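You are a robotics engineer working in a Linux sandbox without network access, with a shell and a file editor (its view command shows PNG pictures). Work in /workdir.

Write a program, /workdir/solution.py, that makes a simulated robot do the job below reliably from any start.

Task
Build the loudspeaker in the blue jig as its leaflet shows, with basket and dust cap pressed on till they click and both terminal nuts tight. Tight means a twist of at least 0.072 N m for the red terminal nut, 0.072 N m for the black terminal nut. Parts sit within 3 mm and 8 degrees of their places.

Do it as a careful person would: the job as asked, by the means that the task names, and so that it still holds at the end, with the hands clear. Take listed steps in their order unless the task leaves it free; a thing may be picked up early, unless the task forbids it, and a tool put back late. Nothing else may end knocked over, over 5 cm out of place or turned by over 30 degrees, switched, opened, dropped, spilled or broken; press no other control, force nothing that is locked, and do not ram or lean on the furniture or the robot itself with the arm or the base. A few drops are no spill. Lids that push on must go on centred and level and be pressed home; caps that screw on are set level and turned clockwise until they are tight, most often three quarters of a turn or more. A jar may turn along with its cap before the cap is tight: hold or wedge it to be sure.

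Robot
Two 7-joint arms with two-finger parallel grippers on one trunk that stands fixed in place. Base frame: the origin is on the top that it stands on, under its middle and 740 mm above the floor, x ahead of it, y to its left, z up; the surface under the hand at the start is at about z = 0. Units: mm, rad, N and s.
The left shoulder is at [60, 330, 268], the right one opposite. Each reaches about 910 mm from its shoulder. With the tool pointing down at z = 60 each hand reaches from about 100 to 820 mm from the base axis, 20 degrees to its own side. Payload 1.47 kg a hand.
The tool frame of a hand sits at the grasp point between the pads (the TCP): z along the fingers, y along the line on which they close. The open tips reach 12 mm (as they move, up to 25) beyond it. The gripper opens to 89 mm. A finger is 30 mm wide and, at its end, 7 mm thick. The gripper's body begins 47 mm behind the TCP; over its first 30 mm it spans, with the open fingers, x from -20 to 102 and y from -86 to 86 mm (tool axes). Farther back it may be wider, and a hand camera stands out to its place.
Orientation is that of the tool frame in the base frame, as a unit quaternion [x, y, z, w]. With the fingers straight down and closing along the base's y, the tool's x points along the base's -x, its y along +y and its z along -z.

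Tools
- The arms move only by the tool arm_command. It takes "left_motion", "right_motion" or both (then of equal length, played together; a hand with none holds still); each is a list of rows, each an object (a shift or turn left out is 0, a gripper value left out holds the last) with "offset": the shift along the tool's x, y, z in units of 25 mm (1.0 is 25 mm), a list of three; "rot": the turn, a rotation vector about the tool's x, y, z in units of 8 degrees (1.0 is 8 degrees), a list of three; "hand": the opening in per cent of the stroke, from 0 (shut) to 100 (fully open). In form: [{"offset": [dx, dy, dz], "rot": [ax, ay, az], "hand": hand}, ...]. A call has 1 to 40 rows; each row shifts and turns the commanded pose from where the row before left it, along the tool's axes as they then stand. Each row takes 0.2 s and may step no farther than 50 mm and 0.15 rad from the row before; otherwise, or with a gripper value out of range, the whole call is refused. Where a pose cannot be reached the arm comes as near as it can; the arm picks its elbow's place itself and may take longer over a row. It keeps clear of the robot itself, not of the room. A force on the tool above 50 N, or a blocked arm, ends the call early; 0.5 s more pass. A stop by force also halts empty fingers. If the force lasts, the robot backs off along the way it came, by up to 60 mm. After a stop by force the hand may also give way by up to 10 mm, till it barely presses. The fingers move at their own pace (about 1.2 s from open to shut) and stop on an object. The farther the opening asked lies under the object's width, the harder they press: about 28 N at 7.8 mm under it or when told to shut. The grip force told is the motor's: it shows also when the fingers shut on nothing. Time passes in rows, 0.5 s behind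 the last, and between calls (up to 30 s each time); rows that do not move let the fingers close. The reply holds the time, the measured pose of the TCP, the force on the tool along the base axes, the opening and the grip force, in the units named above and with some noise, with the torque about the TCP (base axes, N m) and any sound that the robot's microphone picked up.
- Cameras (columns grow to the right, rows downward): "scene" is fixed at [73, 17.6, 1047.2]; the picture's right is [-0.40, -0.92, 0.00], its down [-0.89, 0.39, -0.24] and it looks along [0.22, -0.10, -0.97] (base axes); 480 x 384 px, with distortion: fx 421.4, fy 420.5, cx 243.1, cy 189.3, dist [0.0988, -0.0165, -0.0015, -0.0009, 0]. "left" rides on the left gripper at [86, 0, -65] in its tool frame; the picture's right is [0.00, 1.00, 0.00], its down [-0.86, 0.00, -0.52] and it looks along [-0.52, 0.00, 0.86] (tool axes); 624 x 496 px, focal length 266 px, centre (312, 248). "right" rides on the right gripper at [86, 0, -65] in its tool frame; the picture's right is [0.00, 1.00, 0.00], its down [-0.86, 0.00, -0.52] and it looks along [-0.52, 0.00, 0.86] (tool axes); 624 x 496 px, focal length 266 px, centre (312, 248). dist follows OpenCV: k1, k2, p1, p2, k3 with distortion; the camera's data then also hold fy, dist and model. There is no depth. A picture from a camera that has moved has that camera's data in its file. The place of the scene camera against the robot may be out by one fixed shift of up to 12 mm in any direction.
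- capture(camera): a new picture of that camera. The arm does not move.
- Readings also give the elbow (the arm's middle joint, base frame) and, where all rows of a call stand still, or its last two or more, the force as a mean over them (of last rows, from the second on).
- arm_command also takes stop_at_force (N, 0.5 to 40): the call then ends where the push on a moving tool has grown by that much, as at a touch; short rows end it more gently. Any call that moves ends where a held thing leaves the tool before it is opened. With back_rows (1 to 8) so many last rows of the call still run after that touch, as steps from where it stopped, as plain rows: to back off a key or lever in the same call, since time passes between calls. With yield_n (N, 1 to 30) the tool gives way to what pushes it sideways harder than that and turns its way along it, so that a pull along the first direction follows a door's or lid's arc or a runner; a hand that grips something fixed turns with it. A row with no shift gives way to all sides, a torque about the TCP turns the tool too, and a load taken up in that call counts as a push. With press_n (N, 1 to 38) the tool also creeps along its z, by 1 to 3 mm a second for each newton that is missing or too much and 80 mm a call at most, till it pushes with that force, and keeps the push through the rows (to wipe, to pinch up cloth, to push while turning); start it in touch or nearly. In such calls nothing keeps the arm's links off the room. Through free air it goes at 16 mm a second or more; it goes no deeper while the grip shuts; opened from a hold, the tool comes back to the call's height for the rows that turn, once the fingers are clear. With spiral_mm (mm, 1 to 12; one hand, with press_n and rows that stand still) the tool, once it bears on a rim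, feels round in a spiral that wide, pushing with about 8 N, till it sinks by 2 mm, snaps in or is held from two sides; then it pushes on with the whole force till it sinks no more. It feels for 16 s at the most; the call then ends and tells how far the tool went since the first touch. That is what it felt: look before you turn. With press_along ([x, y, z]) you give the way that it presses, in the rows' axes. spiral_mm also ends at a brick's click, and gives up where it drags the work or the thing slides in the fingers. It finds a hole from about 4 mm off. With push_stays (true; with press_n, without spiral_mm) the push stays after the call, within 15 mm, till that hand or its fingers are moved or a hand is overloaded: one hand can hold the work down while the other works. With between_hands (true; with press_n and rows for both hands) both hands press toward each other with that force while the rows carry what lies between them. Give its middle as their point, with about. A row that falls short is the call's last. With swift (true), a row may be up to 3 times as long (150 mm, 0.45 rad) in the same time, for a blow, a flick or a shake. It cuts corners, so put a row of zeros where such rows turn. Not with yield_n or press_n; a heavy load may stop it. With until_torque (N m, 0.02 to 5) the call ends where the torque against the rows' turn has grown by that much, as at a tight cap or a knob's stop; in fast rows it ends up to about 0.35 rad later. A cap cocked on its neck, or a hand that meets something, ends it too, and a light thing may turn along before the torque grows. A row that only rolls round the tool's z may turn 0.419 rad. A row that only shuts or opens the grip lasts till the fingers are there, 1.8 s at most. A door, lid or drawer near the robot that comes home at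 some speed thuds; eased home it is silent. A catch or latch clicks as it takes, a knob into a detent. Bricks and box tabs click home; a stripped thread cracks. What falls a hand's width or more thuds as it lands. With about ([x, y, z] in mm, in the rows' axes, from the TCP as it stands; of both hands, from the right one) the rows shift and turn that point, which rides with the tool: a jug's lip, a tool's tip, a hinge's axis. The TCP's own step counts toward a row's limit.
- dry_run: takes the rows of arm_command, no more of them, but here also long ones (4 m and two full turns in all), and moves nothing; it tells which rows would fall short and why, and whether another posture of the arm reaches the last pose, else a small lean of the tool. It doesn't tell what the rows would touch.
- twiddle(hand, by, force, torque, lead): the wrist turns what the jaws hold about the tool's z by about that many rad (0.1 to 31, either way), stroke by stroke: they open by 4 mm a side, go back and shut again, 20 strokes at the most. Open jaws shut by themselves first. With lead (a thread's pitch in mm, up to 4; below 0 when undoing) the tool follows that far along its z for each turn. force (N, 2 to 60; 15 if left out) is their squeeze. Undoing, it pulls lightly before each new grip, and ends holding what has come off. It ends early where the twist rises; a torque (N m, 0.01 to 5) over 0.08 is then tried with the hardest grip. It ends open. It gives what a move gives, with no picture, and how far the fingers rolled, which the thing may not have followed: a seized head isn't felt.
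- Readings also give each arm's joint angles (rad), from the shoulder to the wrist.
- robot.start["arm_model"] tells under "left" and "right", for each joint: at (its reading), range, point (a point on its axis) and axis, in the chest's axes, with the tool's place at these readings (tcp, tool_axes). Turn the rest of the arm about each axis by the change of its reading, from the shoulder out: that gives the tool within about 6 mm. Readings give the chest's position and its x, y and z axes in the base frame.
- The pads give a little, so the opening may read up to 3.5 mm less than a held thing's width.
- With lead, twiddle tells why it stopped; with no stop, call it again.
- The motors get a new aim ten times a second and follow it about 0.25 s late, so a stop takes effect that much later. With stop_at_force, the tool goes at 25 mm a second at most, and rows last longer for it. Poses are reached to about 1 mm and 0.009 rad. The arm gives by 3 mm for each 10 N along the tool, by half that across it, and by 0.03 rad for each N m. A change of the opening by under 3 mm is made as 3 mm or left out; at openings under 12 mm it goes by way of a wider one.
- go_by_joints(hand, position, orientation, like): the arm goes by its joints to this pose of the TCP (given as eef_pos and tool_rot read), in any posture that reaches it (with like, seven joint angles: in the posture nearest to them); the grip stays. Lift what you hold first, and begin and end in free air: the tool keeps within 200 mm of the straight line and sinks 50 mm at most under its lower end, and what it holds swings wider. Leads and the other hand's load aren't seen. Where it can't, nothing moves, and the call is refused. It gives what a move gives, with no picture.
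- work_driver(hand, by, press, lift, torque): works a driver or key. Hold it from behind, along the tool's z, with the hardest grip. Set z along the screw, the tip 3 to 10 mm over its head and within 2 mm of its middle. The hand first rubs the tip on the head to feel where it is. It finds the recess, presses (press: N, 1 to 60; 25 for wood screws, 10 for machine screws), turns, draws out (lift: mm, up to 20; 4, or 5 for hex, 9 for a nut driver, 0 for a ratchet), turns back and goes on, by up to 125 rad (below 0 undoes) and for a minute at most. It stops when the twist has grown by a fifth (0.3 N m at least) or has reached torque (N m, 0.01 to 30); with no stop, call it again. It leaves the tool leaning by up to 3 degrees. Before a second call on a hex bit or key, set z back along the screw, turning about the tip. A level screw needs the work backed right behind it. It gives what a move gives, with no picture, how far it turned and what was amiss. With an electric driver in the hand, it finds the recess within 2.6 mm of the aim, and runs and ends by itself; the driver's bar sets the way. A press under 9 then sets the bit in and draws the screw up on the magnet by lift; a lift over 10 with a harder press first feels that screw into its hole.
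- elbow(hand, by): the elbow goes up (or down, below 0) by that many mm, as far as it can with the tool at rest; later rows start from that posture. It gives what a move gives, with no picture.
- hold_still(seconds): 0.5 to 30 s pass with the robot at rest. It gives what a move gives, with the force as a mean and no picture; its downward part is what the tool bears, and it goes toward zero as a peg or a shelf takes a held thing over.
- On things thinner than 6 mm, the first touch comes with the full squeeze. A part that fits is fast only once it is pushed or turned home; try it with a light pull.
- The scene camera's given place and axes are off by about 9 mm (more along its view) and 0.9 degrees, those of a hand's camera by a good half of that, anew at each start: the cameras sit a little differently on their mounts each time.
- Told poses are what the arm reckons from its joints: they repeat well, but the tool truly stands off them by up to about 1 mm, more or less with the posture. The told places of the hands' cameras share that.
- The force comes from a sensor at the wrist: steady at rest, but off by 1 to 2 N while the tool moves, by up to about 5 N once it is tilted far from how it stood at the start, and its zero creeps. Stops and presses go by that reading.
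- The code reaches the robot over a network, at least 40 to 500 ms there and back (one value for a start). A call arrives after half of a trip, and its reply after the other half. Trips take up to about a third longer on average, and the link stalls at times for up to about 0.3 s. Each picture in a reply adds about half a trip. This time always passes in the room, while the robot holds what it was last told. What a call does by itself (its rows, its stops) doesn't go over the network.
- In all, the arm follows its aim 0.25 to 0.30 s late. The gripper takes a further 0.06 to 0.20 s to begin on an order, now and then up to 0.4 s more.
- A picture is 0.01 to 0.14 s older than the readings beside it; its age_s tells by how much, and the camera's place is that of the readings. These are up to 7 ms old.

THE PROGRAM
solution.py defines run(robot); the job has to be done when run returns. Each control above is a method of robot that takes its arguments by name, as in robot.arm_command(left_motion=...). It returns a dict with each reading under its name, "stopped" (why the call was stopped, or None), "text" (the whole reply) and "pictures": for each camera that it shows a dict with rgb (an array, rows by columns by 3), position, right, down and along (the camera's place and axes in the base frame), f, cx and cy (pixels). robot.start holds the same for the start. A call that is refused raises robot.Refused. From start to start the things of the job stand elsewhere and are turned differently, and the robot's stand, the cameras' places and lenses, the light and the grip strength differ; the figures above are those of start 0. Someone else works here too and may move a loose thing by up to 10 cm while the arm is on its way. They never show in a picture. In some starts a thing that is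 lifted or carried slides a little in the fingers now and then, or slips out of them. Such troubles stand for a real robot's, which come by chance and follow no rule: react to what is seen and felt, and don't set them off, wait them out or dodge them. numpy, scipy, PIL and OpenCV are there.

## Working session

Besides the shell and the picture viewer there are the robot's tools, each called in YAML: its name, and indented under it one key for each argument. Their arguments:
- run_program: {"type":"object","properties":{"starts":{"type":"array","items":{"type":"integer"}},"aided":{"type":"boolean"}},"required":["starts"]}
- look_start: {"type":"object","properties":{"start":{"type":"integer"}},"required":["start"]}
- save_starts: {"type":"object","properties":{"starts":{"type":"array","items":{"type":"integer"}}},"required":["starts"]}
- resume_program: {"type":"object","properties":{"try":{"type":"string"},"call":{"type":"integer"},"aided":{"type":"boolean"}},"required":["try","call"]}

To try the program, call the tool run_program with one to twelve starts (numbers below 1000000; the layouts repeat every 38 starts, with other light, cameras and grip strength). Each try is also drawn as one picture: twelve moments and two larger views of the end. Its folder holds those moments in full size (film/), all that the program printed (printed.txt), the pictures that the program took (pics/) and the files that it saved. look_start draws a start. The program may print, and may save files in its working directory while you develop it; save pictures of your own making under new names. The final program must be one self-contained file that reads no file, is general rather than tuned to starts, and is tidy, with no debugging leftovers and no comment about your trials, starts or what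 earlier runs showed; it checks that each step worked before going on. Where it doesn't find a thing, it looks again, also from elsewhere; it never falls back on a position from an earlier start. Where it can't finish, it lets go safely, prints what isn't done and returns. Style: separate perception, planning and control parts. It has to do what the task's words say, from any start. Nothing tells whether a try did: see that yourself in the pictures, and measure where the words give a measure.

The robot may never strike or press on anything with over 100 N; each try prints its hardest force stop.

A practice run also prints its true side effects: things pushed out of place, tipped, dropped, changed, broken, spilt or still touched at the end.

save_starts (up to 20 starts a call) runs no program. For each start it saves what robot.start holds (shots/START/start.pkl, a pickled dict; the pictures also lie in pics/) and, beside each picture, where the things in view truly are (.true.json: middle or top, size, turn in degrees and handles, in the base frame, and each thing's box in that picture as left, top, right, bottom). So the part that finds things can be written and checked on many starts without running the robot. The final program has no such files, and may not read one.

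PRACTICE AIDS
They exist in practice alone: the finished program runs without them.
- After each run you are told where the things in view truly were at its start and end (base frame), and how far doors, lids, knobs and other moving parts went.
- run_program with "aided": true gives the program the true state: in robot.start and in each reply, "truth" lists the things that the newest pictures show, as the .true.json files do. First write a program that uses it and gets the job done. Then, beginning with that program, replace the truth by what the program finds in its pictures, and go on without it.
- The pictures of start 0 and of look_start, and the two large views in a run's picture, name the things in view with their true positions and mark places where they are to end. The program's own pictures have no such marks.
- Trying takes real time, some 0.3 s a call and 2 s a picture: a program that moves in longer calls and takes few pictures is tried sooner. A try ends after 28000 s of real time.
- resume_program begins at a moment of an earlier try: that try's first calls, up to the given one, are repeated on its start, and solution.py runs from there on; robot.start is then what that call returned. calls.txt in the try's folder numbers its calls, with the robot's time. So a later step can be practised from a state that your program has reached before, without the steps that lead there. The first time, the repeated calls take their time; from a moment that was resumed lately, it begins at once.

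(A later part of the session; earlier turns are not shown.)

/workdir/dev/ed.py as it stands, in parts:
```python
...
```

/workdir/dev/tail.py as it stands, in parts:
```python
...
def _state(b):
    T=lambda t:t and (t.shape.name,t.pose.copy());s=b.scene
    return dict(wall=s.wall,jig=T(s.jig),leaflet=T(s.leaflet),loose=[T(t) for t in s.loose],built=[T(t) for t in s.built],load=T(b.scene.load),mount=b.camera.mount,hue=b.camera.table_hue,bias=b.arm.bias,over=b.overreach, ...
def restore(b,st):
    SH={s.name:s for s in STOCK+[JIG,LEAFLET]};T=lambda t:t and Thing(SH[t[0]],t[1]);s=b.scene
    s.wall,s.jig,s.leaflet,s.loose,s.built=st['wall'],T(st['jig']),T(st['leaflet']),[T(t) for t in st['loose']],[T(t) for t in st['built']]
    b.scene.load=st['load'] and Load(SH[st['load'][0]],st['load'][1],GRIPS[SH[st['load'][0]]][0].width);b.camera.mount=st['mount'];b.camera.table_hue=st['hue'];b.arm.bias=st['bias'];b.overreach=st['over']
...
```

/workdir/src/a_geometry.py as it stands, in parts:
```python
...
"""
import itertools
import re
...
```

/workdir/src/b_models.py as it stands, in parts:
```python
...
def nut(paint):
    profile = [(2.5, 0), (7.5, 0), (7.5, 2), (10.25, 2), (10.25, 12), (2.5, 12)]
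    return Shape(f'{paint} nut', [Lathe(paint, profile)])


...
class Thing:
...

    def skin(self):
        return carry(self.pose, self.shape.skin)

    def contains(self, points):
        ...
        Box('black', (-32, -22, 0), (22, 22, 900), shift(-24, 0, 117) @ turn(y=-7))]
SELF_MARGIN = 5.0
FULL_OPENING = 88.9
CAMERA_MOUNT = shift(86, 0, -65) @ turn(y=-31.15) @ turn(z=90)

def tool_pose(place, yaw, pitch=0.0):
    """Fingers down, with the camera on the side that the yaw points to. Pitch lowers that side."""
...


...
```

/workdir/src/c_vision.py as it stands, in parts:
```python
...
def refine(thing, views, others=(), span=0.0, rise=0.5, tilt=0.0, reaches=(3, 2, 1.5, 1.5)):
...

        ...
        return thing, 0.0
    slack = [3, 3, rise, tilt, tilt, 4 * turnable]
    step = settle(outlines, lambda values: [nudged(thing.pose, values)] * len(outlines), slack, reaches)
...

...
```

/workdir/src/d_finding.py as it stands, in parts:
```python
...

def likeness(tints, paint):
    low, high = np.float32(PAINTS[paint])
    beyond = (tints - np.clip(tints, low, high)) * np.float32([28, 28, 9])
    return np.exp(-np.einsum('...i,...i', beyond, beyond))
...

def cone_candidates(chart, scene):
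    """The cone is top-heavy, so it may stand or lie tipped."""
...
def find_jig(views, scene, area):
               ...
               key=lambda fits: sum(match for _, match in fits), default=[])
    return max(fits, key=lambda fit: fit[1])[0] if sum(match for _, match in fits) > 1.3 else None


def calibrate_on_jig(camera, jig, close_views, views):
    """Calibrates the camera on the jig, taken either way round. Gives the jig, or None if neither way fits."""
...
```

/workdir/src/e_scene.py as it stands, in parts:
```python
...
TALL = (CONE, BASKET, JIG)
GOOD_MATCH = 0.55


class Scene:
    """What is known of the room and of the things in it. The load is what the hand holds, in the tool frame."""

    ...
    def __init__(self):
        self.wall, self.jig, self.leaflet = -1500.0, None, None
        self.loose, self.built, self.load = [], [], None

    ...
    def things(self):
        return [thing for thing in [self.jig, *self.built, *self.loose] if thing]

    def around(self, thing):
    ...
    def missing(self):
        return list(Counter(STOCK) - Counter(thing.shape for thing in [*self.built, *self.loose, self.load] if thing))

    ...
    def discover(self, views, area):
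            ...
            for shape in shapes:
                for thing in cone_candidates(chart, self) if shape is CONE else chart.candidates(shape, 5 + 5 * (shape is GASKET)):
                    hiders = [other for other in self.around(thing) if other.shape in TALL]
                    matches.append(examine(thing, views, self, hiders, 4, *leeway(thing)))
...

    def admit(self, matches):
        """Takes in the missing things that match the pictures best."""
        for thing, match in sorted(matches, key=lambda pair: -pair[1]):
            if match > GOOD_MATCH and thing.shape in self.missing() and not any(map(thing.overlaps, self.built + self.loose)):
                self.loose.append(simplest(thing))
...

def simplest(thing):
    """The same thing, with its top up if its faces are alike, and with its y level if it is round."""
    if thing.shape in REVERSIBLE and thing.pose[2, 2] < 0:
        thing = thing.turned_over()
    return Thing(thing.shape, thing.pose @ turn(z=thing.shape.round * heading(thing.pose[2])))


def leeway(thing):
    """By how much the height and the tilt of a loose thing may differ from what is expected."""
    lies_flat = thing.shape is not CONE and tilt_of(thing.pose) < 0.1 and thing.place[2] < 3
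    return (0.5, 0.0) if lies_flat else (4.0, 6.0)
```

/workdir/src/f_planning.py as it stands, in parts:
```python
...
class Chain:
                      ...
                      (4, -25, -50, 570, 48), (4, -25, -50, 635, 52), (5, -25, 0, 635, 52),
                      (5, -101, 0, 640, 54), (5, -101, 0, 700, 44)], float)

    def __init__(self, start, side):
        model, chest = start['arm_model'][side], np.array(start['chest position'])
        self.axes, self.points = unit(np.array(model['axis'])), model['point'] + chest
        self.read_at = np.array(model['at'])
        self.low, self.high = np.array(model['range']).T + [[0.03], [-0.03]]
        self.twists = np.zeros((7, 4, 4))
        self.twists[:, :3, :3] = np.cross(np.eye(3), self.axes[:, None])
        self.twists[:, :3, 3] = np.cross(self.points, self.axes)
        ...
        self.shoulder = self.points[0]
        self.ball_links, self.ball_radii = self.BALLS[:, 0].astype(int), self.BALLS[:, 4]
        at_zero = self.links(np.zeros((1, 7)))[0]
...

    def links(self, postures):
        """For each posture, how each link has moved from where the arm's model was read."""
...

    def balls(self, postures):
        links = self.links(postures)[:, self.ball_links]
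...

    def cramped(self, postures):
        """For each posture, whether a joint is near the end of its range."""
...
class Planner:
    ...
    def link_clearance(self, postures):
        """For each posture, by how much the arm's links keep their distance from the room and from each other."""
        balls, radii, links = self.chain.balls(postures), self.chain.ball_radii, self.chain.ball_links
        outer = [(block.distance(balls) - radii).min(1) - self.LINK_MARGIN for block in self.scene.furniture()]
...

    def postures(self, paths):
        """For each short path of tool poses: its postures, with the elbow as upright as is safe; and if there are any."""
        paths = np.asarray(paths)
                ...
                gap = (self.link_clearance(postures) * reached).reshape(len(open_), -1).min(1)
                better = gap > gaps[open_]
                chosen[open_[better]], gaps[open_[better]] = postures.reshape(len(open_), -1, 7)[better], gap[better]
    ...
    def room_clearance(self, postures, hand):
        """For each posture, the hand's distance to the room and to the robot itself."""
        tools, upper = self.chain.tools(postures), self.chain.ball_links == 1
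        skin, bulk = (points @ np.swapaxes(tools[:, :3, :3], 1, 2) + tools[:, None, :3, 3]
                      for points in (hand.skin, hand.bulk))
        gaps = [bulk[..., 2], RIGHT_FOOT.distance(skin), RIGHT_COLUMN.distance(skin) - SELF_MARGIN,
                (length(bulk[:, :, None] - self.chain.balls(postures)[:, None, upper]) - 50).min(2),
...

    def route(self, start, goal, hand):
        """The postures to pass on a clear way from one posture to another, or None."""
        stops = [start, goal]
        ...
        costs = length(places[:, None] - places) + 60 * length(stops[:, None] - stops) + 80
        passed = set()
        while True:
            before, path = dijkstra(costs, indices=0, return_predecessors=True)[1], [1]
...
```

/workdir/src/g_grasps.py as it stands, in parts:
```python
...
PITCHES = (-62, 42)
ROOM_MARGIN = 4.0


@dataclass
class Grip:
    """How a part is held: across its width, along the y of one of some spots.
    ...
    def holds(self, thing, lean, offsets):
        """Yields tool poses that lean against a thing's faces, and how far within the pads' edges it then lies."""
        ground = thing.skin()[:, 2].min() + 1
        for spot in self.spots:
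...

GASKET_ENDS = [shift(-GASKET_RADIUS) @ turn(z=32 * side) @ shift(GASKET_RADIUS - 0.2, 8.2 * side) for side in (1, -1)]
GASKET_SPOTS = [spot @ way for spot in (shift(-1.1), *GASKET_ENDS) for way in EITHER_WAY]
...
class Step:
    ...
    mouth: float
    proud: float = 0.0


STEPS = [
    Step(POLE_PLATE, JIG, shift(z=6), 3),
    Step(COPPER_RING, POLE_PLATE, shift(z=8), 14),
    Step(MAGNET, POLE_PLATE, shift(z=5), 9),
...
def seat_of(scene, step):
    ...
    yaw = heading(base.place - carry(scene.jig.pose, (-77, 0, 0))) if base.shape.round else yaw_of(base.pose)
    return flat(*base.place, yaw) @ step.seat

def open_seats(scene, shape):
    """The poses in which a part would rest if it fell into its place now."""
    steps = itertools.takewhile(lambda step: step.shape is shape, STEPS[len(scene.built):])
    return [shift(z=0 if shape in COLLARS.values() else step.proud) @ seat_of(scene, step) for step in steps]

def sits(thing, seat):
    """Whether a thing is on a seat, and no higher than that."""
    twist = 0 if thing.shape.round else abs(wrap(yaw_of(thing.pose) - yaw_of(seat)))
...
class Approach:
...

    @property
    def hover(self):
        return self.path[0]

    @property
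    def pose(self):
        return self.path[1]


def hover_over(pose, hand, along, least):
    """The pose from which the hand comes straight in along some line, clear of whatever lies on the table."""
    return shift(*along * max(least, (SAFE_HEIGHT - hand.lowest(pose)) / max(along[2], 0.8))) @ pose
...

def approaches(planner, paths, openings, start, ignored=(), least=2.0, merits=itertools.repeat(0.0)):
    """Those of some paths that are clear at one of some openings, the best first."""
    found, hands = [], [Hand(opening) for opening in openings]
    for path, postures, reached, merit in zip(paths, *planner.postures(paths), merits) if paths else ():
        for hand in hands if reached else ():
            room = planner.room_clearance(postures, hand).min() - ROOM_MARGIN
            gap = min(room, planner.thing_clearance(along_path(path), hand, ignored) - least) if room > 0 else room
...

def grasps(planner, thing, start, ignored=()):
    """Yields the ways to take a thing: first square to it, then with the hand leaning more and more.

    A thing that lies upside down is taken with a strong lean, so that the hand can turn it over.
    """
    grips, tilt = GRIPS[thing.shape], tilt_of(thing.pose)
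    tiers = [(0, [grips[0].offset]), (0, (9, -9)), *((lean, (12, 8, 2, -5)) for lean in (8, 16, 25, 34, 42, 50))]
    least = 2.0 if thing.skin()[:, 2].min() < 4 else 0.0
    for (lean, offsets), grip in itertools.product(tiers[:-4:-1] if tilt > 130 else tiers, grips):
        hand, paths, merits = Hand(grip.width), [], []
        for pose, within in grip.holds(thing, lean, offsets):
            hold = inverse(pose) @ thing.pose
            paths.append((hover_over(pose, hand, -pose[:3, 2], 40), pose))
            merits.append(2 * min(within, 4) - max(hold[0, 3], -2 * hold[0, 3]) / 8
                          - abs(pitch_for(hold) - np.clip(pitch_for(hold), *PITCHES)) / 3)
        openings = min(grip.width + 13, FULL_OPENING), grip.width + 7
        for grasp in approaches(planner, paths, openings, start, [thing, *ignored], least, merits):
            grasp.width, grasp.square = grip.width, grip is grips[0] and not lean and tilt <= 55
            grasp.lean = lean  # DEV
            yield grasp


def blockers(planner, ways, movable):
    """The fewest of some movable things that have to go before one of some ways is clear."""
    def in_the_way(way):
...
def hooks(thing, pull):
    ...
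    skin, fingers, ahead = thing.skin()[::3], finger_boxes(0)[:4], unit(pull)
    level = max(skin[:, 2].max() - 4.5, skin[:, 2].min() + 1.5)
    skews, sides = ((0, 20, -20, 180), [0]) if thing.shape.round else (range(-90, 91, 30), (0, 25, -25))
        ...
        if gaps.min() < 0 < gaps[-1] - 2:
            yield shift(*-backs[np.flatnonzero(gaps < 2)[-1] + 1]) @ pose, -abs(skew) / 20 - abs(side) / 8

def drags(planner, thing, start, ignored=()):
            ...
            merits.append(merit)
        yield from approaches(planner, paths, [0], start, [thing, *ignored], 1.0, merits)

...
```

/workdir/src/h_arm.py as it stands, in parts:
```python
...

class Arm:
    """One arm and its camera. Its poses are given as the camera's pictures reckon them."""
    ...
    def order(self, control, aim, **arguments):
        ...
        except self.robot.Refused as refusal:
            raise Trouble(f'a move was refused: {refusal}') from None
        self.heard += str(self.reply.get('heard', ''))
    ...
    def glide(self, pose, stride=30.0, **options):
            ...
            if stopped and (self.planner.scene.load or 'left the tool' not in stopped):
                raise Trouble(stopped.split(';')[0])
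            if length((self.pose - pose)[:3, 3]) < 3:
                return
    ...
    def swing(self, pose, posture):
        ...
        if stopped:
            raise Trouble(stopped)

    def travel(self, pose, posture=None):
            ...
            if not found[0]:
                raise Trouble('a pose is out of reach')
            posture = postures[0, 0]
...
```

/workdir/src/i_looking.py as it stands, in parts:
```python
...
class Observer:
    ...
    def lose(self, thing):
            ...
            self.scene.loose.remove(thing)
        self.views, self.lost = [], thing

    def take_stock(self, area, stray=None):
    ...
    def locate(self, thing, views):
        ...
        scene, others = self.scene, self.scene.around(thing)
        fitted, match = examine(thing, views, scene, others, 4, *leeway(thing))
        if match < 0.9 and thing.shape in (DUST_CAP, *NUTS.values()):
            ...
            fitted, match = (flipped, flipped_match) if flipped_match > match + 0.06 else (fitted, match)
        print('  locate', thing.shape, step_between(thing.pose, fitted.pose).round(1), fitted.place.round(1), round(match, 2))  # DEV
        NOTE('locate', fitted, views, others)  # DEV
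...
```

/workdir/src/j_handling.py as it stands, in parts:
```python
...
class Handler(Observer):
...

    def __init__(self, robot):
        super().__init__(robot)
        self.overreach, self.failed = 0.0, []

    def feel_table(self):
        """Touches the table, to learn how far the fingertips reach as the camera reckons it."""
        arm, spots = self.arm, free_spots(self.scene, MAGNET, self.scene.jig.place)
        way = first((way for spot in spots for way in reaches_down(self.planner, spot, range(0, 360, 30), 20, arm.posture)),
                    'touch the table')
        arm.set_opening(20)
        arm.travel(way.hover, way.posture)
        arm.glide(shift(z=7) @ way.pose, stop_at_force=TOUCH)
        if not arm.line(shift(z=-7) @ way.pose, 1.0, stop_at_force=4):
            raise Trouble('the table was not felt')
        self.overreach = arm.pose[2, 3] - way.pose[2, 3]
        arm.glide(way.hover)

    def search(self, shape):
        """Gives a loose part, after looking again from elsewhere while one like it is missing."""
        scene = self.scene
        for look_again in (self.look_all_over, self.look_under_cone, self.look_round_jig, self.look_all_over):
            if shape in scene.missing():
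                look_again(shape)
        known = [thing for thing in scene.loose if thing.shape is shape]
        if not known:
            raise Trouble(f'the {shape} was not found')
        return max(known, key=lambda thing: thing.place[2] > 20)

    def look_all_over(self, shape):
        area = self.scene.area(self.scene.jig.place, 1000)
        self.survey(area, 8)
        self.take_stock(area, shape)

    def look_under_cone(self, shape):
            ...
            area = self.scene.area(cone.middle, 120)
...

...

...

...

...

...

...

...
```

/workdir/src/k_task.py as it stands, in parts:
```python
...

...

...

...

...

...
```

View /workdir/v/a.jpg

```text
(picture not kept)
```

```bash
cd /workdir && ./pr 025_start51 120 | sed -n '/prepared/,/--- black collar/p' | grep -v '^press'; grep -B1 'left the tool' runs/025_start51/log.txt | grep -v '^#' | cut -c1-200; ./pr 025_start50 | grep -e '^found gask' -e prepared | head -6;  ./pr 025_start42 | grep -e prepared
```

```text
prepared [] -0.7 [0.8 0.7 -1.1] [9.4 -1.2 -6 0.1 -0.3 0.2]
--- pole plate 124.7 60
locate pole plate [0 0.2 0.1] [136.3 -161.9 -0.2] 0.98
down pole plate lean 16 18 False [-0.1 -0.1 0.6 -0.1 0.1 0.1] 0.89
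load 18.5 [-0.8 0.1 0.2] 0.99 [-0.6 0.1 0.2 -0.1 0.9 0] 0.99
aside [172 -89 38.] 0 [0 0.2 -0.4 0.1 0.1 0]
locate pole plate [0.2 0 -0.1] [174.2 -90 -0.1] 0.99
down pole plate lean 0 18 True [0.4 0.5 0.2 -0.1 0.1 0.2] 0.98
load 18.5 [-0.1 0.1 0] 0.94 [-0.6 0.1 0.6 -0.3 0.1 0] 0.96
seat [-0.1 -0.2 0 -0.3 0 0.3] [-0.1 0.5 0.2]
built pole plate [0.4 -0.4 -0.1 0.7 0 0] 0.98 True
--- copper ring 208.7 105
locate copper ring [0.2 0.2 -0.2] [513.3 -11.8 -0.2] 0.98
down copper ring lean 0 26 True [0.1 0.6 0.1 0 -0.1 0] 0.98
load 26.0 [-0.2 0.1 0] 0.98 [-1.3 0.1 0.9 -0.1 -2.5 0] 0.98
seat [0.3 0.2 -0.5 0.1 0.2 -0.2] [-0.6 -0.1 0.3]
built copper ring [0.4 0 -0.5 0.3 1.1 0] 0.92 True
--- ring magnet 252.1 129
locate ring magnet [-0.2 -0.1 0.1] [340.4 207.3 0] 0.97
down ring magnet lean 0 58 True [0 -0.2 -0.3 -0.1 -0.1 -0.3] 0.93
Trouble: stopped (right hand): the held thing left the tool; the commanded pose is now the measured one.
found ring magnet [370 140 0] 0 0.99
Moving the basket out of the way.
locate basket [4.2 -4.3 -0.1 0 0 -2] [451.9 84.6 -0.2] 0.4
Trouble: the basket is not where it was.
found basket [455 83 0] 0 0.77
Moving the basket out of the way.
locate basket [-0.1 0 0.1] [454.8 83 0] 0.79
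down basket lean 0 18.5 False [0.1 -0.3 0.1 -0.1 0.1 0.1] 0.86
load 18.0 [-0.3 -0.1 0 0 0 -0.4] 0.76 [-0.2 -0.1 0 -0.1 0.2 -0.4] 0.77
aside [213 57 55.] 0 [-0.1 0.1 0 0 0.1 -0.1]
locate ring magnet [-0.2 -0.3 0.1] [370.2 140.1 0] 0.98
down ring magnet lean 0 58 True [-0.4 0.3 0.2 -0.1 0.1 -0.1] 0.95
load 56.8 [0.5 0.1 0] 0.86 [0.3 0.1 0.2 -0.1 -0.5 0] 0.91
seat [0.5 -0.1 0.1 -0.2 0 0.2] [-0.8 -0.3 2.3]
built ring magnet [0.4 0.2 -0.2 -0.7 0.7 0] 0.9 True
--- top plate 401.0 210
locate top plate [-0.1 -0.2 0.1] [201.6 146.1 0.5] 0.96
down top plate lean 0 54 True [-0.1 0.4 0.3 -0.1 0 -0.1] 0.82
load 53.2 [-0.1 0.1 0] 0.76 [-0.6 0.2 0.5 -0.1 -1 0] 0.79
seat [0.3 -0.3 -0.2 0 0 0.1] [-0.9 -0.6 0.4]
built top plate [0.4 -0.3 0.2 -1.3 -0.3 0] 0.86 True
--- basket 444.6 234
locate basket [0 0 0 0 0 0.] [174 18 0] 0.81
down basket lean 0 18.5 True [-0.2 -0.2 0.3 -0.3 0.2 0] 0.8
load 18.0 [-0.4 -0.1 0 0 0 0.6] 0.78 [-0.1 0.1 -0.5 0 0.2 0.2] 0.81
seat [0.4 -0.1 -0.8 0.1 0 0.1] [0 -0.2 1]
built basket [0.1 -0.2 0 -0.3 0 0.6] 0.8 True
built basket [-0.3 -0.2 0.3 -0.1 -0.1 0.2] 0.78 True
--- black collar 516.1 279
142 arm_command {'right_motion': (6, {'offset': [-0.0, -0.002, -0.586], 'rot': [0.0, 0.0, 0.0]})} -> 277.0 [338.8, 206.2, 110.9] [-0.9, -0.1, -1.1] [0.02, -0.07, -0.01] 58.1 27.2 [1.066, 0.571, 0.03, 
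143 go_by_joints {'hand': 'right', 'position': [402.52, 34.45, 125.17], 'like': [0.8, 0.23, 0.01, 2.06, -0.01, 0.85, 0.82]} -> 279.3 [401.1, 72.0, 124.8] [2.1, -2.4, -0.2] [0.23, 0.18, -0.01] 29.3 1.6
--
339 arm_command {'right_motion': (1, {'hand': 0.0})} -> 621.4 [269.3, 74.5, 31.3] [-0.5, -0.8, 0.6] [0.12, -0.07, -0.01] 20.9 27.8 [1.066, 0.304, 0.026, 2.297, -0.016, 0.545, 0.583] ["right joints all
340 arm_command {'right_motion': (6, {'offset': [-0.0, 0.002, -0.585], 'rot': [0.0, 0.0, 0.0]})} -> 623.6 [269.4, 75.1, 119.1] [-0.7, -0.4, 0.4] [0.06, -0.11, 0.0] 0.0 14.0 [1.052, 0.108, 0.042, 2.25,
found gasket segment [213 -467 0.] 0 0.86
found gasket segment [72 -426 0] 0 0.81
found gasket segment [190 -338 0] 0 0.73
prepared [gasket segment] -0.6 [0.4 -0.9 -0.8] [-0.8 2.4 0.4 0 0 0.3]
found gasket segment [316 -530 0] 0 0.84
found gasket segment [274 -451 0] 0 0.85
prepared [] -0.1 [-0.5 0.5 -0.5] [2.5 1 -3.9 0.2 -0.2 0.2]
```

```bash
cd /workdir && cp -r src /tmp/src_025 && cat > /tmp/e.py <<'E'
exec(open('/workdir/dev/ed.py').read())
sub('b_','(7.5, 0), (7.5, 2), (10.25, 2), (10.25, 12)','(6.1, 0), (6.1, 2), (10.15, 2), (10.15, 12)',
'SELF_MARGIN = 5.0\n','',
'''    def skin(self):
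        return carry(self.pose, self.shape.skin)
''','''    @property
    def lowest(self):
        return self.skin()[:, 2].min()

    @property
    def highest(self):
        return self.skin()[:, 2].max()

    def skin(self):
        return carry(self.pose, self.shape.skin)
''',
'''def tool_pose(''','''def along_arc(degrees):
    """The pose that slides a gasket segment along itself."""
    return shift(-GASKET_RADIUS) @ turn(z=degrees) @ shift(GASKET_RADIUS)


def tool_pose(''')
sub('c_',('    slack = [3, 3, rise','def calibrate'),'''
    def fit_from(start):
        step = settle(outlines, lambda values: [nudged(start, values)] * len(outlines),
                      [3, 3, rise, tilt, tilt, 4 * turnable], reaches)
        supports = [outline.support(nudged(start, step)) for outline in outlines]
        return Thing(thing.shape, nudged(start, step)), np.average(supports, weights=[o.share for o in outlines])

    fits = [fit_from(thing.pose)]
    if thing.shape is GASKET and span and fits[0][1] > 0.4:
        fits += [fit_from(fits[0][0].pose @ along_arc(angle)) for angle in (3.5, -3.5, 7, -7)]
    return best_of(fits)


def best_of(fits):
    return max(fits, key=lambda fit: fit[1])


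''')
sub('f_','''(5, -101, 0, 700, 44)], float)
''','''(5, -101, 0, 700, 44)], float)
    # Balls for the room that the robot keeps between its shoulder and its wrist and hand.
    GUARDS = np.array([(0, -6, -3, -228, 72), (0, -1, 1, -184, 67), (0, -1, 2, -109, 62), (0, 11, -3, -74, 52),
                       (0, 8, -14, 5, 56), (1, -4, 59, 14, 71), (1, -1, 74, 44, 59), (1, 0, 65, 115, 52),
                       (4, -18, -2, 512, 57), (4, -19, -33, 567, 45), (4, -25, -48, 634, 52), (5, -27, -2, 646, 57),
                       (5, -101, 0, 640, 54), (6, -99, -6, 742, 45), (6, -102, -12, 788, 46), (6, -100, 19, 783, 40),
                       (6, -102, -46, 829, 25), (6, -102, 50, 836, 21), (6, -193, 1, 802, 24), (6, -68, 2, 777, 35),
                       (6, -102, -15, 899, 23), (6, -103, 22, 866, 25), (6, -100, 10, 899, 25)], float)
''',
('        self.ball_links, self.ball_radii','    def links'),'''        self.from_zero = np.linalg.inv(self.links(np.zeros((1, 7)))[0]) @ shift(*self.shoulder)

''',
('    def balls(','    def cramped'),'''    def balls(self, postures, table):
        """For each posture, where the balls of a table are."""
        links = (self.links(postures) @ self.from_zero)[:, table[:, 0].astype(int)]
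        return np.einsum('nbij,bj->nbi', links[..., :3, :3], table[:, 1:4]) + links[..., :3, 3]

    def self_clearance(self, postures):
        """For each posture, how much nearer to itself the arm would go."""
        balls, radii, outer = self.balls(postures, self.GUARDS), self.GUARDS[:, 4], self.GUARDS[:, 0] > 1
        gaps = length(balls[:, outer, None] - balls[:, None, ~outer]) - radii[~outer]
        to_column = Post(self.shoulder[:2], 58, self.shoulder[2]).distance(balls[:, outer])
        return (np.minimum(gaps.min(2), to_column) - radii[outer]).min(1)

''',
('        balls, radii, links = self.chain.balls','    def postures(self, paths'),'''        balls, radii = self.chain.balls(postures, Chain.BALLS), Chain.BALLS[:, 4] + self.LINK_MARGIN
        gaps = [(block.distance(balls) - radii).min(1) for block in self.scene.furniture()]
        return np.min([*gaps, self.chain.self_clearance(postures)], 0)

''',
'''        """For each short path of tool poses: its postures, with the elbow as upright as is safe; and if there are any."""''',
'''        """For each short path of the tool: its postures, with the elbow as upright as is safe; and if it has any."""''',
'better = gap > gaps[open_]','better = gap > 1.1 * gaps[open_]',
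'tools, upper = self.chain.tools(postures), self.chain.ball_links == 1','tools = self.chain.tools(postures)',
('RIGHT_COLUMN.distance(skin) - SELF_MARGIN','                *(block'),'self.chain.self_clearance(postures) - 1,\n',
'''def route(self, start, goal, hand):
        """The postures to pass on a clear way from one posture to another, or None."""''','''def route(self, start, goal, hand, barred=None):
        """The postures to pass on a clear way from one posture to another, not starting with a barred one; or None."""''',
'''        passed = set()
''','''        if barred is not None:
            costs[0] *= [length(self.swings(start, stop)[0] - barred) > 0.05 for stop in stops]
        passed = set()
''')
sub('h_','''class Arm:''','''class NoWay(Trouble):
    """The arm cannot get to a pose."""


class Arm:''',"raise Trouble(f'a move was refused","raise NoWay(f'a move was refused",
("                raise Trouble('a pose is out of reach')",None),'''                raise NoWay('a pose is out of reach')
            posture = postures[0, 0]
        stop = None
        for _ in range(3):
            route = self.planner.route(self.posture, posture, self.hand, barred=stop)
            if not route:
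                break
            with contextlib.suppress(NoWay):
                for stop in route:
                    self.swing(pose if stop is route[-1] else self.planner.chain.tools(stop[None])[0], stop)
                return
        raise NoWay('there is no clear way for the arm')


''',"            raise Trouble(stopped)\n","            raise Trouble(stopped.split(';')[0])\n")
sub('a_','import itertools','import contextlib\nimport itertools')
E
python /tmp/e.py; cat > /tmp/b.py <<'E'
exec(open('/workdir/dev/off.py').read())
out={}
for d in sorted(glob.glob('runs/02[25]_*')):
    r=Rec(d[5:])
    for tag,name,pose,vs,m,o in r.notes:
        if tag!='load': continue
        v=r.v(vs[0]);held=Thing(SH[name],pose)
        level,s=refine(held,[v],(),0,0.1,0,(2,1.5,1.5))
        free,fs=best_of([refine(held,[v],(),span,3,4,re_) for span,re_ in ((6,(8,5,3,2,1.5,1.5)),(12,(4,3,2,1.5)))])
        o=Outline.of(held,v);P=o.points[o.weights==1]
        if not len(P): print(d,name,'blind');continue
        dd=length(v.project(carry(pose,P))-v.project(carry(free.pose,P)))*length(carry(pose,P)-v.eye)/v.camera.focal
        out.setdefault(name,[]).append(f'{np.median(dd):.1f}'+(f'({d[6:8]}.{r.k}:{vs[0]} {s:.2f} {fs:.2f})' if np.median(dd)>.8 else ''))
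        r.c={}
for k,v in out.items(): print(k,*v)
E
python /tmp/b.py
```

```text
pole plate 0.6 0.2 0.3 0.1 0.2 0.3 0.4 0.7 0.4 0.7 0.3 0.2 0.2 0.4 0.3 0.3 0.3 0.2 0.5 0.2 0.5
copper ring 0.3 0.1 0.4 0.3 0.3 0.4 0.2 0.3 0.3 0.4 0.2 0.2 0.3 0.3
ring magnet 0.3 0.3 0.3 0.6 0.3 0.2 0.3 0.3 0.4 0.5 0.5 0.4 0.2
top plate 0.3 0.4 0.2 0.1 0.2 0.8(22.7:42 0.79 0.92) 0.0 0.4 0.2 0.3 0.2 0.4 0.2 0.4 0.3
basket 0.5 6.9(22.2:47 0.29 0.81) 3.5(22.2:48 0.71 0.80) 1.8(22.3:52 0.69 0.77) 1.7(22.7:53 0.80 0.79) 0.3 0.3 3.3(25.44:48 0.83 0.80) 0.6 0.4 0.6 0.6
black collar 0.2 0.2 0.2 0.3 0.4 0.4 0.1 0.1 0.2 0.2
cone 0.1 0.5 0.2 0.7 0.2 0.2 0.3 0.3 0.4 0.3
red collar 0.3 0.6 0.1 0.4 0.2 0.1 0.2 0.4 0.3 0.1
red nut 0.3 0.3 0.1 0.3 0.2 0.5 0.1 0.2 0.2 0.2 0.5 0.2
black nut 0.2 0.2 0.2 0.2 0.2 0.1
spider 0.3 0.6 0.3 0.2 0.3 0.3
dust cap 0.2 0.2 0.4 0.4 0.3
gasket segment 0.0 0.5 0.6 1.6(25.39:106 0.88 0.95) 0.4 0.3 0.4 3.7(25.39:137 0.47 0.90) 0.2 0.5 0.2 0.2 0.1 0.4 1.2(25.42:92 0.90 0.00) 0.5 0.6 0.9(25.44:130 0.94 0.95) 0.3 0.5 0.5 0.9(25.50:131 0.95 0.95) 0.5 0.3 1.9(25.50:167 0.77 0.89) 0.3 3.3(25.57:108 0.49 0.97) 0.0 0.6 3.2(25.57:119 0.77 0.96) 0.8 0.3 0.2
```

```bash
cd /workdir && cat > /tmp/e.py <<'E'
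exec(open('/workdir/dev/ed.py').read())
sub('d_','''def cone_candidates(''','''def sliding(held, view):
    """Fits a held thing to a view. Gives it, and how far it has moved across the line of sight."""
    level, support = refine(held, [view], (), 0, 0.1, 0, (2, 1.5, 1.5))
    fitted = best_of([(held, GOOD_MATCH), (level, support + 0.08),
                      refine(held, [view], (), 6, 3, 4, (8, 5, 3, 2, 1.5, 1.5)),
                      refine(held, [view], (), 12, 3, 4, (4, 3, 2, 1.5))])[0]
    return fitted, np.median(length(np.cross(fitted.skin() - held.skin(), unit(held.skin() - view.eye))))


def cone_candidates(''',
'''

def likeness(''','''GOOD_MATCH = 0.55


def likeness(''',
'return max(fits, key=lambda fit: fit[1])[0] if','return best_of(fits)[0] if')
sub('e_','GOOD_MATCH = 0.55\n','',
'''"""What is known of the room and of the things in it. The load is what the hand holds, in the tool frame."""''',
'''"""What is known of the room and of the things in it: those that lie loose, are built in (by step) or are held."""''',
'= [], [], None','= [], {}, None',
'''        return [thing for thing in [self.jig, *self.built, *self.loose] if thing]
''','''        return [thing for thing in [self.jig, *self.parts()] if thing]

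    def parts(self):
        return [*self.built.values(), *self.loose]
''','[*self.built, *self.loose, self.load]','[*self.parts(), self.load]','self.built + self.loose','self.parts()',
'''                for thing in cone_candidates(chart, self) if shape is CONE else chart.candidates(shape, 5 + 5 * (shape is GASKET)):
''','''                count = 3 + 2 * STOCK.count(shape)
                for thing in cone_candidates(chart, self) if shape is CONE else chart.candidates(shape, count):
''',
'''    def admit(''','''    def measure(self, thing, views):
        """Fits a loose thing to some close views. One that may have fallen is tried either way up."""
        doubtful = thing.shape in self.disturbed and thing.shape not in (*REVERSIBLE, *TALL)
        fits = [examine(guess, views, self, self.around(thing), 4, *leeway(guess))
                for guess in [thing, thing.turned_over()][:1 + doubtful]]
        if doubtful: print('  either way', [(round(tilt_of(t.pose)), round(t.lowest, 1), round(m, 2)) for t, m in fits])  # DEV
        return max(fits, key=lambda fit: fit[1] - 0.1 * min(abs(fit[0].lowest), 3))

    def admit(''',
'''= [], {}, None
''','''= [], {}, None
        self.disturbed = set()
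''',
'''    lies_flat = thing.shape is not CONE and tilt_of(thing.pose) < 0.1 and thing.place[2] < 3''','''    lies_flat = thing.shape is not CONE and length(thing.pose[2, :2]) < 1e-3 and thing.lowest < 3''',
('def simplest(','def leeway'),'''def simplest(thing):
    """The same thing: top up if its faces are alike, with its y level if it is round, and flat if it seems to lie so."""
    if thing.shape in REVERSIBLE and thing.pose[2, 2] < 0:
        thing = thing.turned_over()
    thing = Thing(thing.shape, thing.pose @ turn(z=thing.shape.round * heading(thing.pose[2])))
    level = Thing(thing.shape, flat(*thing.middle[:2], 0, 0 if thing.shape.round else yaw_of(thing.pose)))
    if thing.shape is CONE or length(thing.pose[2, :2]) > 0.14 or thing.highest > thing.shape.height + 2.5:
        return thing
    return level if thing.pose[2, 2] > 0 else level.turned_over()


''')
sub('g_','ROOM_MARGIN = 4.0\n','ROOM_MARGIN, LEAST_MARGIN = 4.0, -0.5\n',
'thing.skin()[:, 2].min() + 1','thing.lowest + 1',
'GASKET_ENDS = [shift(-GASKET_RADIUS) @ turn(z=32 * side) @ shift(GASKET_RADIUS - 0.2, 8.2 * side) for side in (1, -1)]','GASKET_ENDS = [along_arc(32 * side) @ shift(-0.2, 8.2 * side) for side in (1, -1)]',
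'''    proud: float = 0.0
''','''    proud: float = 0.0

    @property
    def central(self):
        return not self.seat[:2, 3].any()
''',
'''    return flat(*base.place, yaw) @ step.seat''','''    if step.shape is GASKET:
        yaw += wrap(yaw_of(scene.jig.pose) - yaw) / 2
    return flat(*base.place, yaw) @ step.seat''',
'STEPS[len(scene.built):])','[step for step in STEPS if step not in scene.built])',
('    """Whether a thing is on a seat','@dataclass\nclass Approach'),'''    """Whether a thing is on a seat."""
    twist = 0 if thing.shape.round else abs(wrap(yaw_of(thing.pose) - yaw_of(seat)))
    return (apart(shift(*thing.middle), seat) < 2.3 and twist < 4 and tilt_of(thing.pose) < 7
            and -2.5 < thing.place[2] - seat[2, 3] < 1.5 and thing.highest - thing.shape.height - seat[2, 3] < 2.4)


''',
'ignored=(), least=2.0, merits=itertools.repeat(0.0)):','ignored=(), least=2.0, merits=itertools.repeat(0), margin=ROOM_MARGIN):',
'''    """Those of some paths that are clear at one of some openings, the best first."""''','''    """Those of some paths that are clear at one of some openings, the best first.

    The hand keeps at least `least` from the things on the table, and the margin from the room.
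    """''',
'.min() - ROOM_MARGIN','.min() - margin',
('def grasps(','def blockers'),'''def grasps(planner, thing, start, ignored=()):
    """Yields the ways to take a thing: square to it, then leaning more and more, and last those with little room.

    A thing that lies upside down on the table is taken with a strong lean, so that the hand can turn it over.
    """
    grips, tilt, on_table = GRIPS[thing.shape], tilt_of(thing.pose), thing.lowest < 4
    tiers = [(0, [grips[0].offset]), (0, (9, -9)), *((lean, (12, 8, 2, -5)) for lean in (8, 16, 25, 34, 42, 50))]
    tiers = [(*tier, ROOM_MARGIN) for tier in (tiers[::-1] if tilt > 130 and on_table else tiers)]
    tiers += [(lean, (14, 11, 6, 0, -6, -11), LEAST_MARGIN) for lean in (12, 20, 29, 38, 46, 56)]
    for (lean, offsets, margin), grip in itertools.product(tiers, grips):
        hand, paths, merits = Hand(grip.width), [], []
        for pose, within in grip.holds(thing, lean, offsets):
            hold = inverse(pose) @ thing.pose
            paths.append((hover_over(pose, hand, -pose[:3, 2], 40), pose))
            merits.append(2 * min(within, 4) - max(hold[0, 3], -3 * hold[0, 3]) / 6
                          - abs(pitch_for(hold) - np.clip(pitch_for(hold), *PITCHES)) / 3)
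        openings = min(grip.width + 13, FULL_OPENING), grip.width + (7 if margin == ROOM_MARGIN else 5)
        for grasp in approaches(planner, paths, openings, start, [thing, *ignored], 2.0 * on_table, merits, margin):
            grasp.width, grasp.square = grip.width, grip is grips[0] and not lean and tilt <= 55
            grasp.lean = lean  # DEV
            yield grasp


''',
'-abs(skew) / 20 - abs(side) / 8','-abs(skew) / 20 - abs(side) / 8 - lean / 8',
'[thing, *ignored], 1.0, merits)','[thing, *ignored], 1.0, merits, LEAST_MARGIN)',
'level = max(skin[:, 2].max() - 4.5, skin[:, 2].min() + 1.5)','level = max(thing.highest - 4.5, thing.lowest + 1.5)')
sub('i_','''        self.views, self.lost = [], thing
''','''        self.scene.disturbed.add(thing.shape)
        self.views, self.lost = [], thing
''',
('        fitted, match = examine(','        print(\'  locate'),'        fitted, match = scene.measure(thing, views)\n')
sub('j_',('        way = first((way for spot','        arm.glide(shift(z=7)'),'''        ways = (way for spot in spots for way in reaches_down(self.planner, spot, range(0, 360, 30), 20, arm.posture))
        arm.set_opening(20)
        way = self.head_for(ways, 'touch the table')
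''',
'''    def free(''','''    def head_for(self, ways, purpose):
        """Goes to the start of the first of some ways that the arm gets to. Gives that way."""
        for way in itertools.islice(self.untried(ways), 6):
            try:
                self.arm.travel(way.hover, way.posture)
                return way
            except NoWay:
                self.failed.append(way.pose)
        self.failed = []
        raise Trouble(f'there is no way to {purpose}')

    def free(''','thing.skin()[:, 2].max())','thing.highest)',
"        best = first(options, f'take the {thing.shape}')\n","        best = next(options)\n",
('        views = best_views(thing, [arm.look()]','        self.failed.pop()\n        arm.glide(hover'),'''        arm.set_opening(0)
        scene.load = Load(thing.shape, inverse(arm.pose) @ thing.pose, grasp.width)
        scene.load.pose[1, 3] = carry(inverse(pose), thing.place)[1]
        print('  down', thing.shape, 'lean', grasp.lean, grasp.width, arm.opening, suited, step_between(pose, arm.pose).round(1))  # DEV
        self.feel_load()
        self.measure_grip()
''',
('    def check_load(','    def release'),'''    def measure_grip(self):
        """Measures how the closing fingers have moved the part, while it still lies where it did."""
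        load, view = self.scene.load, self.arm.look()
        held = Thing(load.shape, view.tool @ load.pose)
        fitted, support = refine(held, [view], self.scene.around(held), 4, 0.05)
        print('  grip', step_between(load.pose, inverse(view.tool) @ fitted.pose).round(1), round(support, 2))  # DEV
        NOTE('grip', held, [view], self.scene.around(held))  # DEV
        if support > 0.7 and (load.shape is GASKET or length(fitted.skin() - held.skin()).max() > 1.4):
            load.pose = inverse(view.tool) @ fitted.pose

    def load_has_slid(self):
        """Checks how the held part sits in the fingers."""
        load, view = self.scene.load, self.arm.look()
        self.feel_load()
        fitted, slide = sliding(Thing(load.shape, view.tool @ load.pose), view)
        print('  load', self.arm.opening, step_between(load.pose, inverse(view.tool) @ fitted.pose).round(1), round(slide, 1))  # DEV
        NOTE('load', Thing(load.shape, view.tool @ load.pose), [view])  # DEV
        if slide > 1.1:
            load.pose = inverse(view.tool) @ fitted.pose
        return slide > 1.1

''',
('    def bring(','    def set_aside'),'',
'''        way = self.bring(lambda: settings_down(self.planner, load, spots, arm.posture))
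''','''        way = self.head_for(settings_down(self.planner, load, spots, arm.posture), f'put the {load.shape} down')
        doubt = 5.0 if self.load_has_slid() else 1.5
''','shift(z=5) @ way.pose, stop_at_force=TOUCH):','shift(z=doubt + 3.5) @ way.pose, stop_at_force=TOUCH):','shift(z=-1.5) @ way.pose, 1.0','shift(z=-doubt) @ way.pose, 1.0',
('def first(',None),'')
sub('k_','ATTEMPTS = 8','ATTEMPTS = 12',
('    def inspect(','    def press_home'),'''    def __init__(self, robot):
        super().__init__(robot)
        self.done = set()

    def inspect(self, step, heights):
        """Checks that a part sits on its seat, at one of some heights above it. Measures it and the basket anew."""
        scene, thing = self.scene, self.scene.built[step]
        views = [self.look()]
        for _ in range(3):
            views += self.look_at(thing, [view.eye for view in views])
            for basket in [part for part in scene.built.values() if part.shape is BASKET and part is not thing]:
                fitted, support = refine(basket, views, scene.around(basket), 3, 1, 1)
                basket.pose = fitted.pose if support > GOOD_MATCH else basket.pose
                print('  basket', step_between(scene.jig.pose, fitted.pose).round(1), round(support, 2))  # DEV
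            for seat in [shift(z=height) @ seat_of(scene, step) for height in heights]:
                fitted, support = refine(Thing(step.shape, seat), views, scene.around(thing), 3, 2, 2, (5, 3, 2, 1.5, 1.5))
                print('  built', thing.shape, step_between(seat, fitted.pose).round(1), round(support, 2), sits(fitted, seat))  # DEV
                NOTE('built', fitted, views, scene.around(thing))  # DEV
                if support > GOOD_MATCH and sits(fitted, seat):
                    thing.pose = fitted.pose
                    return True
        return False

    def confirm(self, step, heights):
        """Makes sure that a part sits on its seat. If it does not, it counts as loose again."""
        if not self.inspect(step, heights):
            self.done.discard(step)
            self.lose(self.scene.built.pop(step))
            raise Trouble(f'the {step.shape} does not sit right')

    def fit(self, step):
        """Brings a part to its seat, unless it has fallen into it."""
        scene, seat = self.scene, shift(z=step.proud) @ seat_of(self.scene, step)
        goal = Thing(step.shape, seat)
        in_the_way = [thing for thing in scene.overhanging(goal, seat[2, 3] - 4) if thing.shape is not step.shape]
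        self.clear_away(in_the_way, [goal])
        thing, self.arm.heard = self.search(step.shape), ''
        if sits(thing, shift(z=step.rest) @ seat_of(scene, step)):
            scene.loose.remove(thing)
        else:
            self.place(thing, step, seat)
        scene.built[step] = goal

    def place(self, thing, step, seat):
        """Puts a part on its seat. If its grip does not suit or it has slid, it is set down and taken anew."""
        seats = [seat @ spin for spin in ALL_ROUND] if step.shape.round else [seat]

        def ways_for(load, least=0.3):
            return placings(self.planner, load, seats, self.arm.posture, least)

        for _ in range(6):
            if self.take(thing, ways_for):
                way = self.head_for(ways_for(self.scene.load, -0.5), f'fit the {step.shape}')
                if not self.load_has_slid():
                    self.arm.heard = ''
                    self.insert(step, way.pose)
                    self.release(way)
                    return
                print(f'The {step.shape} has slid in the fingers.')
            self.set_aside()
            thing = self.search(step.shape)
        raise Trouble(f'no grip suits the {step.shape}')

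    def insert(self, step, pose):
        """Lowers the hand to a pose. If the part catches on an edge, feels round for the way in.

        Off the middle, a push would tip the work. There the hand tries spots round about with a light touch.
        """
        arm, end = self.arm, shift(z=0.2 if step.shape is GASKET else -1.5) @ pose
        arm.glide(shift(z=step.mouth + 5) @ pose, stop_at_force=TOUCH)
        for side in [0 * UP] * 2 + ([] if step.central else list(1.2 * toward(np.arange(0.0, 360, 60)))):
            arm.line(shift(*side[:2], arm.aim[2, 3] - end[2, 3] + 2) @ end)
            arm.line(shift(*side) @ end, 1.5, stop_at_force=TOUCH if step.central else 3)
            print('  seat', step_between(pose, arm.pose).round(1), arm.reading('contact_force'), bool(arm.reply['stopped']))  # DEV
            self.feel_load()
            if arm.pose[2, 3] - pose[2, 3] < 1.4:
                return
        if step.central:
            arm.play([{}] * 2, press_n=6, spiral_mm=4)
            print('  spiral', step_between(pose, arm.pose).round(1), arm.reading('contact_force'))  # DEV
        if arm.pose[2, 3] - pose[2, 3] > 2.5:
            raise Trouble(f'the {step.shape} does not go in')

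''',
('        way = first(reaches_down(','        arm.glide(pose, stop'),'''        arm.set_opening(opening)
        ways = reaches_down(self.planner, thing.place + (height + 4) * UP, yaws, opening, arm.posture, [thing])
        pose = shift(z=self.overreach) @ self.head_for(ways, f'press on the {thing.shape}').pose
''',
'self.scene.built[-1], GRIPS','self.scene.built[step], GRIPS',
'''        way = first(sorted(ways, key=lambda way: way.posture[6]), f'turn the {nut.shape}')
''','''        arm.set_opening(grip.width + 7)
        way = self.head_for(sorted(ways, key=lambda way: way.posture[6]), f'turn the {nut.shape}')
''','''        arm.set_opening(way.opening)
        arm.travel(way.hover, way.posture)
        snug''','        snug',
('    def do(','    def persist'),'''    def do(self, step):
        """Carries out a step, or what is left of it."""
        print('  ---', step.shape, self.arm.reply['t'], self.robot.n)  # DEV
        if step not in self.scene.built:
            self.fit(step)
            self.confirm(step, [0 if clicked(self.arm.heard) else step.rest])
        elif step.shape is not BASKET:
            self.confirm(step, {step.rest, step.rest / 2, 0})
        if step.shape in PRESS_SPOTS:
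            self.press_home(self.scene.built[step])
        elif step.shape in NUTS.values():
            self.screw_down(step)
        if not step.rest or self.inspect(step, [0]):
            self.done.add(step)

    def check_over(self):
        """Looks at the finished work, and fits anew any gasket segment that has moved since it was laid."""
        for step in [step for step in STEPS[:-1] if step.shape is GASKET]:
            self.persist(self.do, step)
        self.done -= {step for step in STEPS if step.shape is BASKET and not self.inspect(step, [0])}

''',
"if 'was not found' in str(trouble) and attempt > 2: break  # DEV","if 'was not found' in str(trouble) and attempt > 3: break  # DEV",
'builder, not_done = Builder(robot), list(STEPS)','builder = Builder(robot)',
'''            if builder.do(step):
                not_done.remove(step)
''','''            builder.persist(builder.do, step)
        builder.check_over()
''',
"    print('Not done: ' + ', '.join(step.shape.name for step in not_done)","    not_done = [step.shape.name for step in STEPS if step not in builder.done]\n    print('Not done: ' + ', '.join(not_done)")
sub('g_','''    @property
    def central''','''    @property
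    def rest(self):
        """How far above its seat the part stays when it is let go."""
        return 0.0 if self.shape in COLLARS.values() else self.proud

    @property
    def central''','shift(z=0 if shape in COLLARS.values() else step.proud)','shift(z=step.rest)')
import re
s=open('/workdir/dev/tail.py').read()
s=s.replace("built=[T(t) for t in s.built]","built=[T(s.built.get(k)) for k in STEPS]").replace("[T(t) for t in st['built']]","{k:T(t) for k,t in zip(STEPS,st['built']) if t}")
open('/workdir/dev/tail.py','w').write(s)
s=open('/workdir/dev/off.py').read().replace("[T(t) for t in st['built']]","{k:T(t) for k,t in zip(STEPS,st['built']) if t}");open('/workdir/dev/off.py','w').write(s)
E
python /tmp/e.py; grep -n 'first(\|built\[-\|ball_' src/*.py; cat > /tmp/a.py <<'E'
exec(open('/workdir/dev/tight.py').read())
def more():
    for d,p in (('025_start50',(72,-426)),('025_start50',(190,-338))):
        r=Rec(d);pl=r.planner(100);yield d,pl.scene,pl,min(pl.scene.loose,key=lambda t:length(t.place[:2]-p))
    sc,pl=layout(19);sc.loose=[t for t in sc.loose if t.shape is not TOP_PLATE]+[Thing(TOP_PLATE,shift(68,-194))];yield 19,sc,pl,sc.loose[-1]
for k,sc,pl,t in itertools.chain(cases(),more()):
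    if t.shape.round: t.pose=shift(*t.place)
    I=[o for o in sc.loose if o.shape is CONE and k in(10,24)];t0=time.time();g=next(grasps(pl,t,q,I),None)
    t1=time.time();d=next(drags(pl,t,q,I),None)
    print(k,t.shape,t.place.round(),g and (g.lean,g.width,pl.room_clearance(pl.postures([g.path])[0][0],Hand(g.opening)).min().round(1)),round(t1-t0),round(time.time()-t1),*(((d.path[-2]-d.pose)[:2,3].round(),(carry(d.pose,(0,0,24))-t.place).round(),d.pose[:3,2],round(d.merit,1),pl.room_clearance(pl.postures([d.path])[0][0],Hand(0)).min().round(1)) if d else ()))
E
python /tmp/a.py
```

```text
Traceback (most recent call last):
  File "/tmp/a.py", line 8, in <module>
    I=[o for o in sc.loose if o.shape is CONE and k in(10,24)];t0=time.time();g=next(grasps(pl,t,q,I),None)
                                                                                ~~~~^^^^^^^^^^^^^^^^^^^^^^^
  File "<string>", line 1479, in grasps
  File "<string>", line 1447, in approaches
  File "<string>", line 1170, in room_clearance
numpy.exceptions.AxisError: axis 1 is out of bounds for array of dimension 1
```

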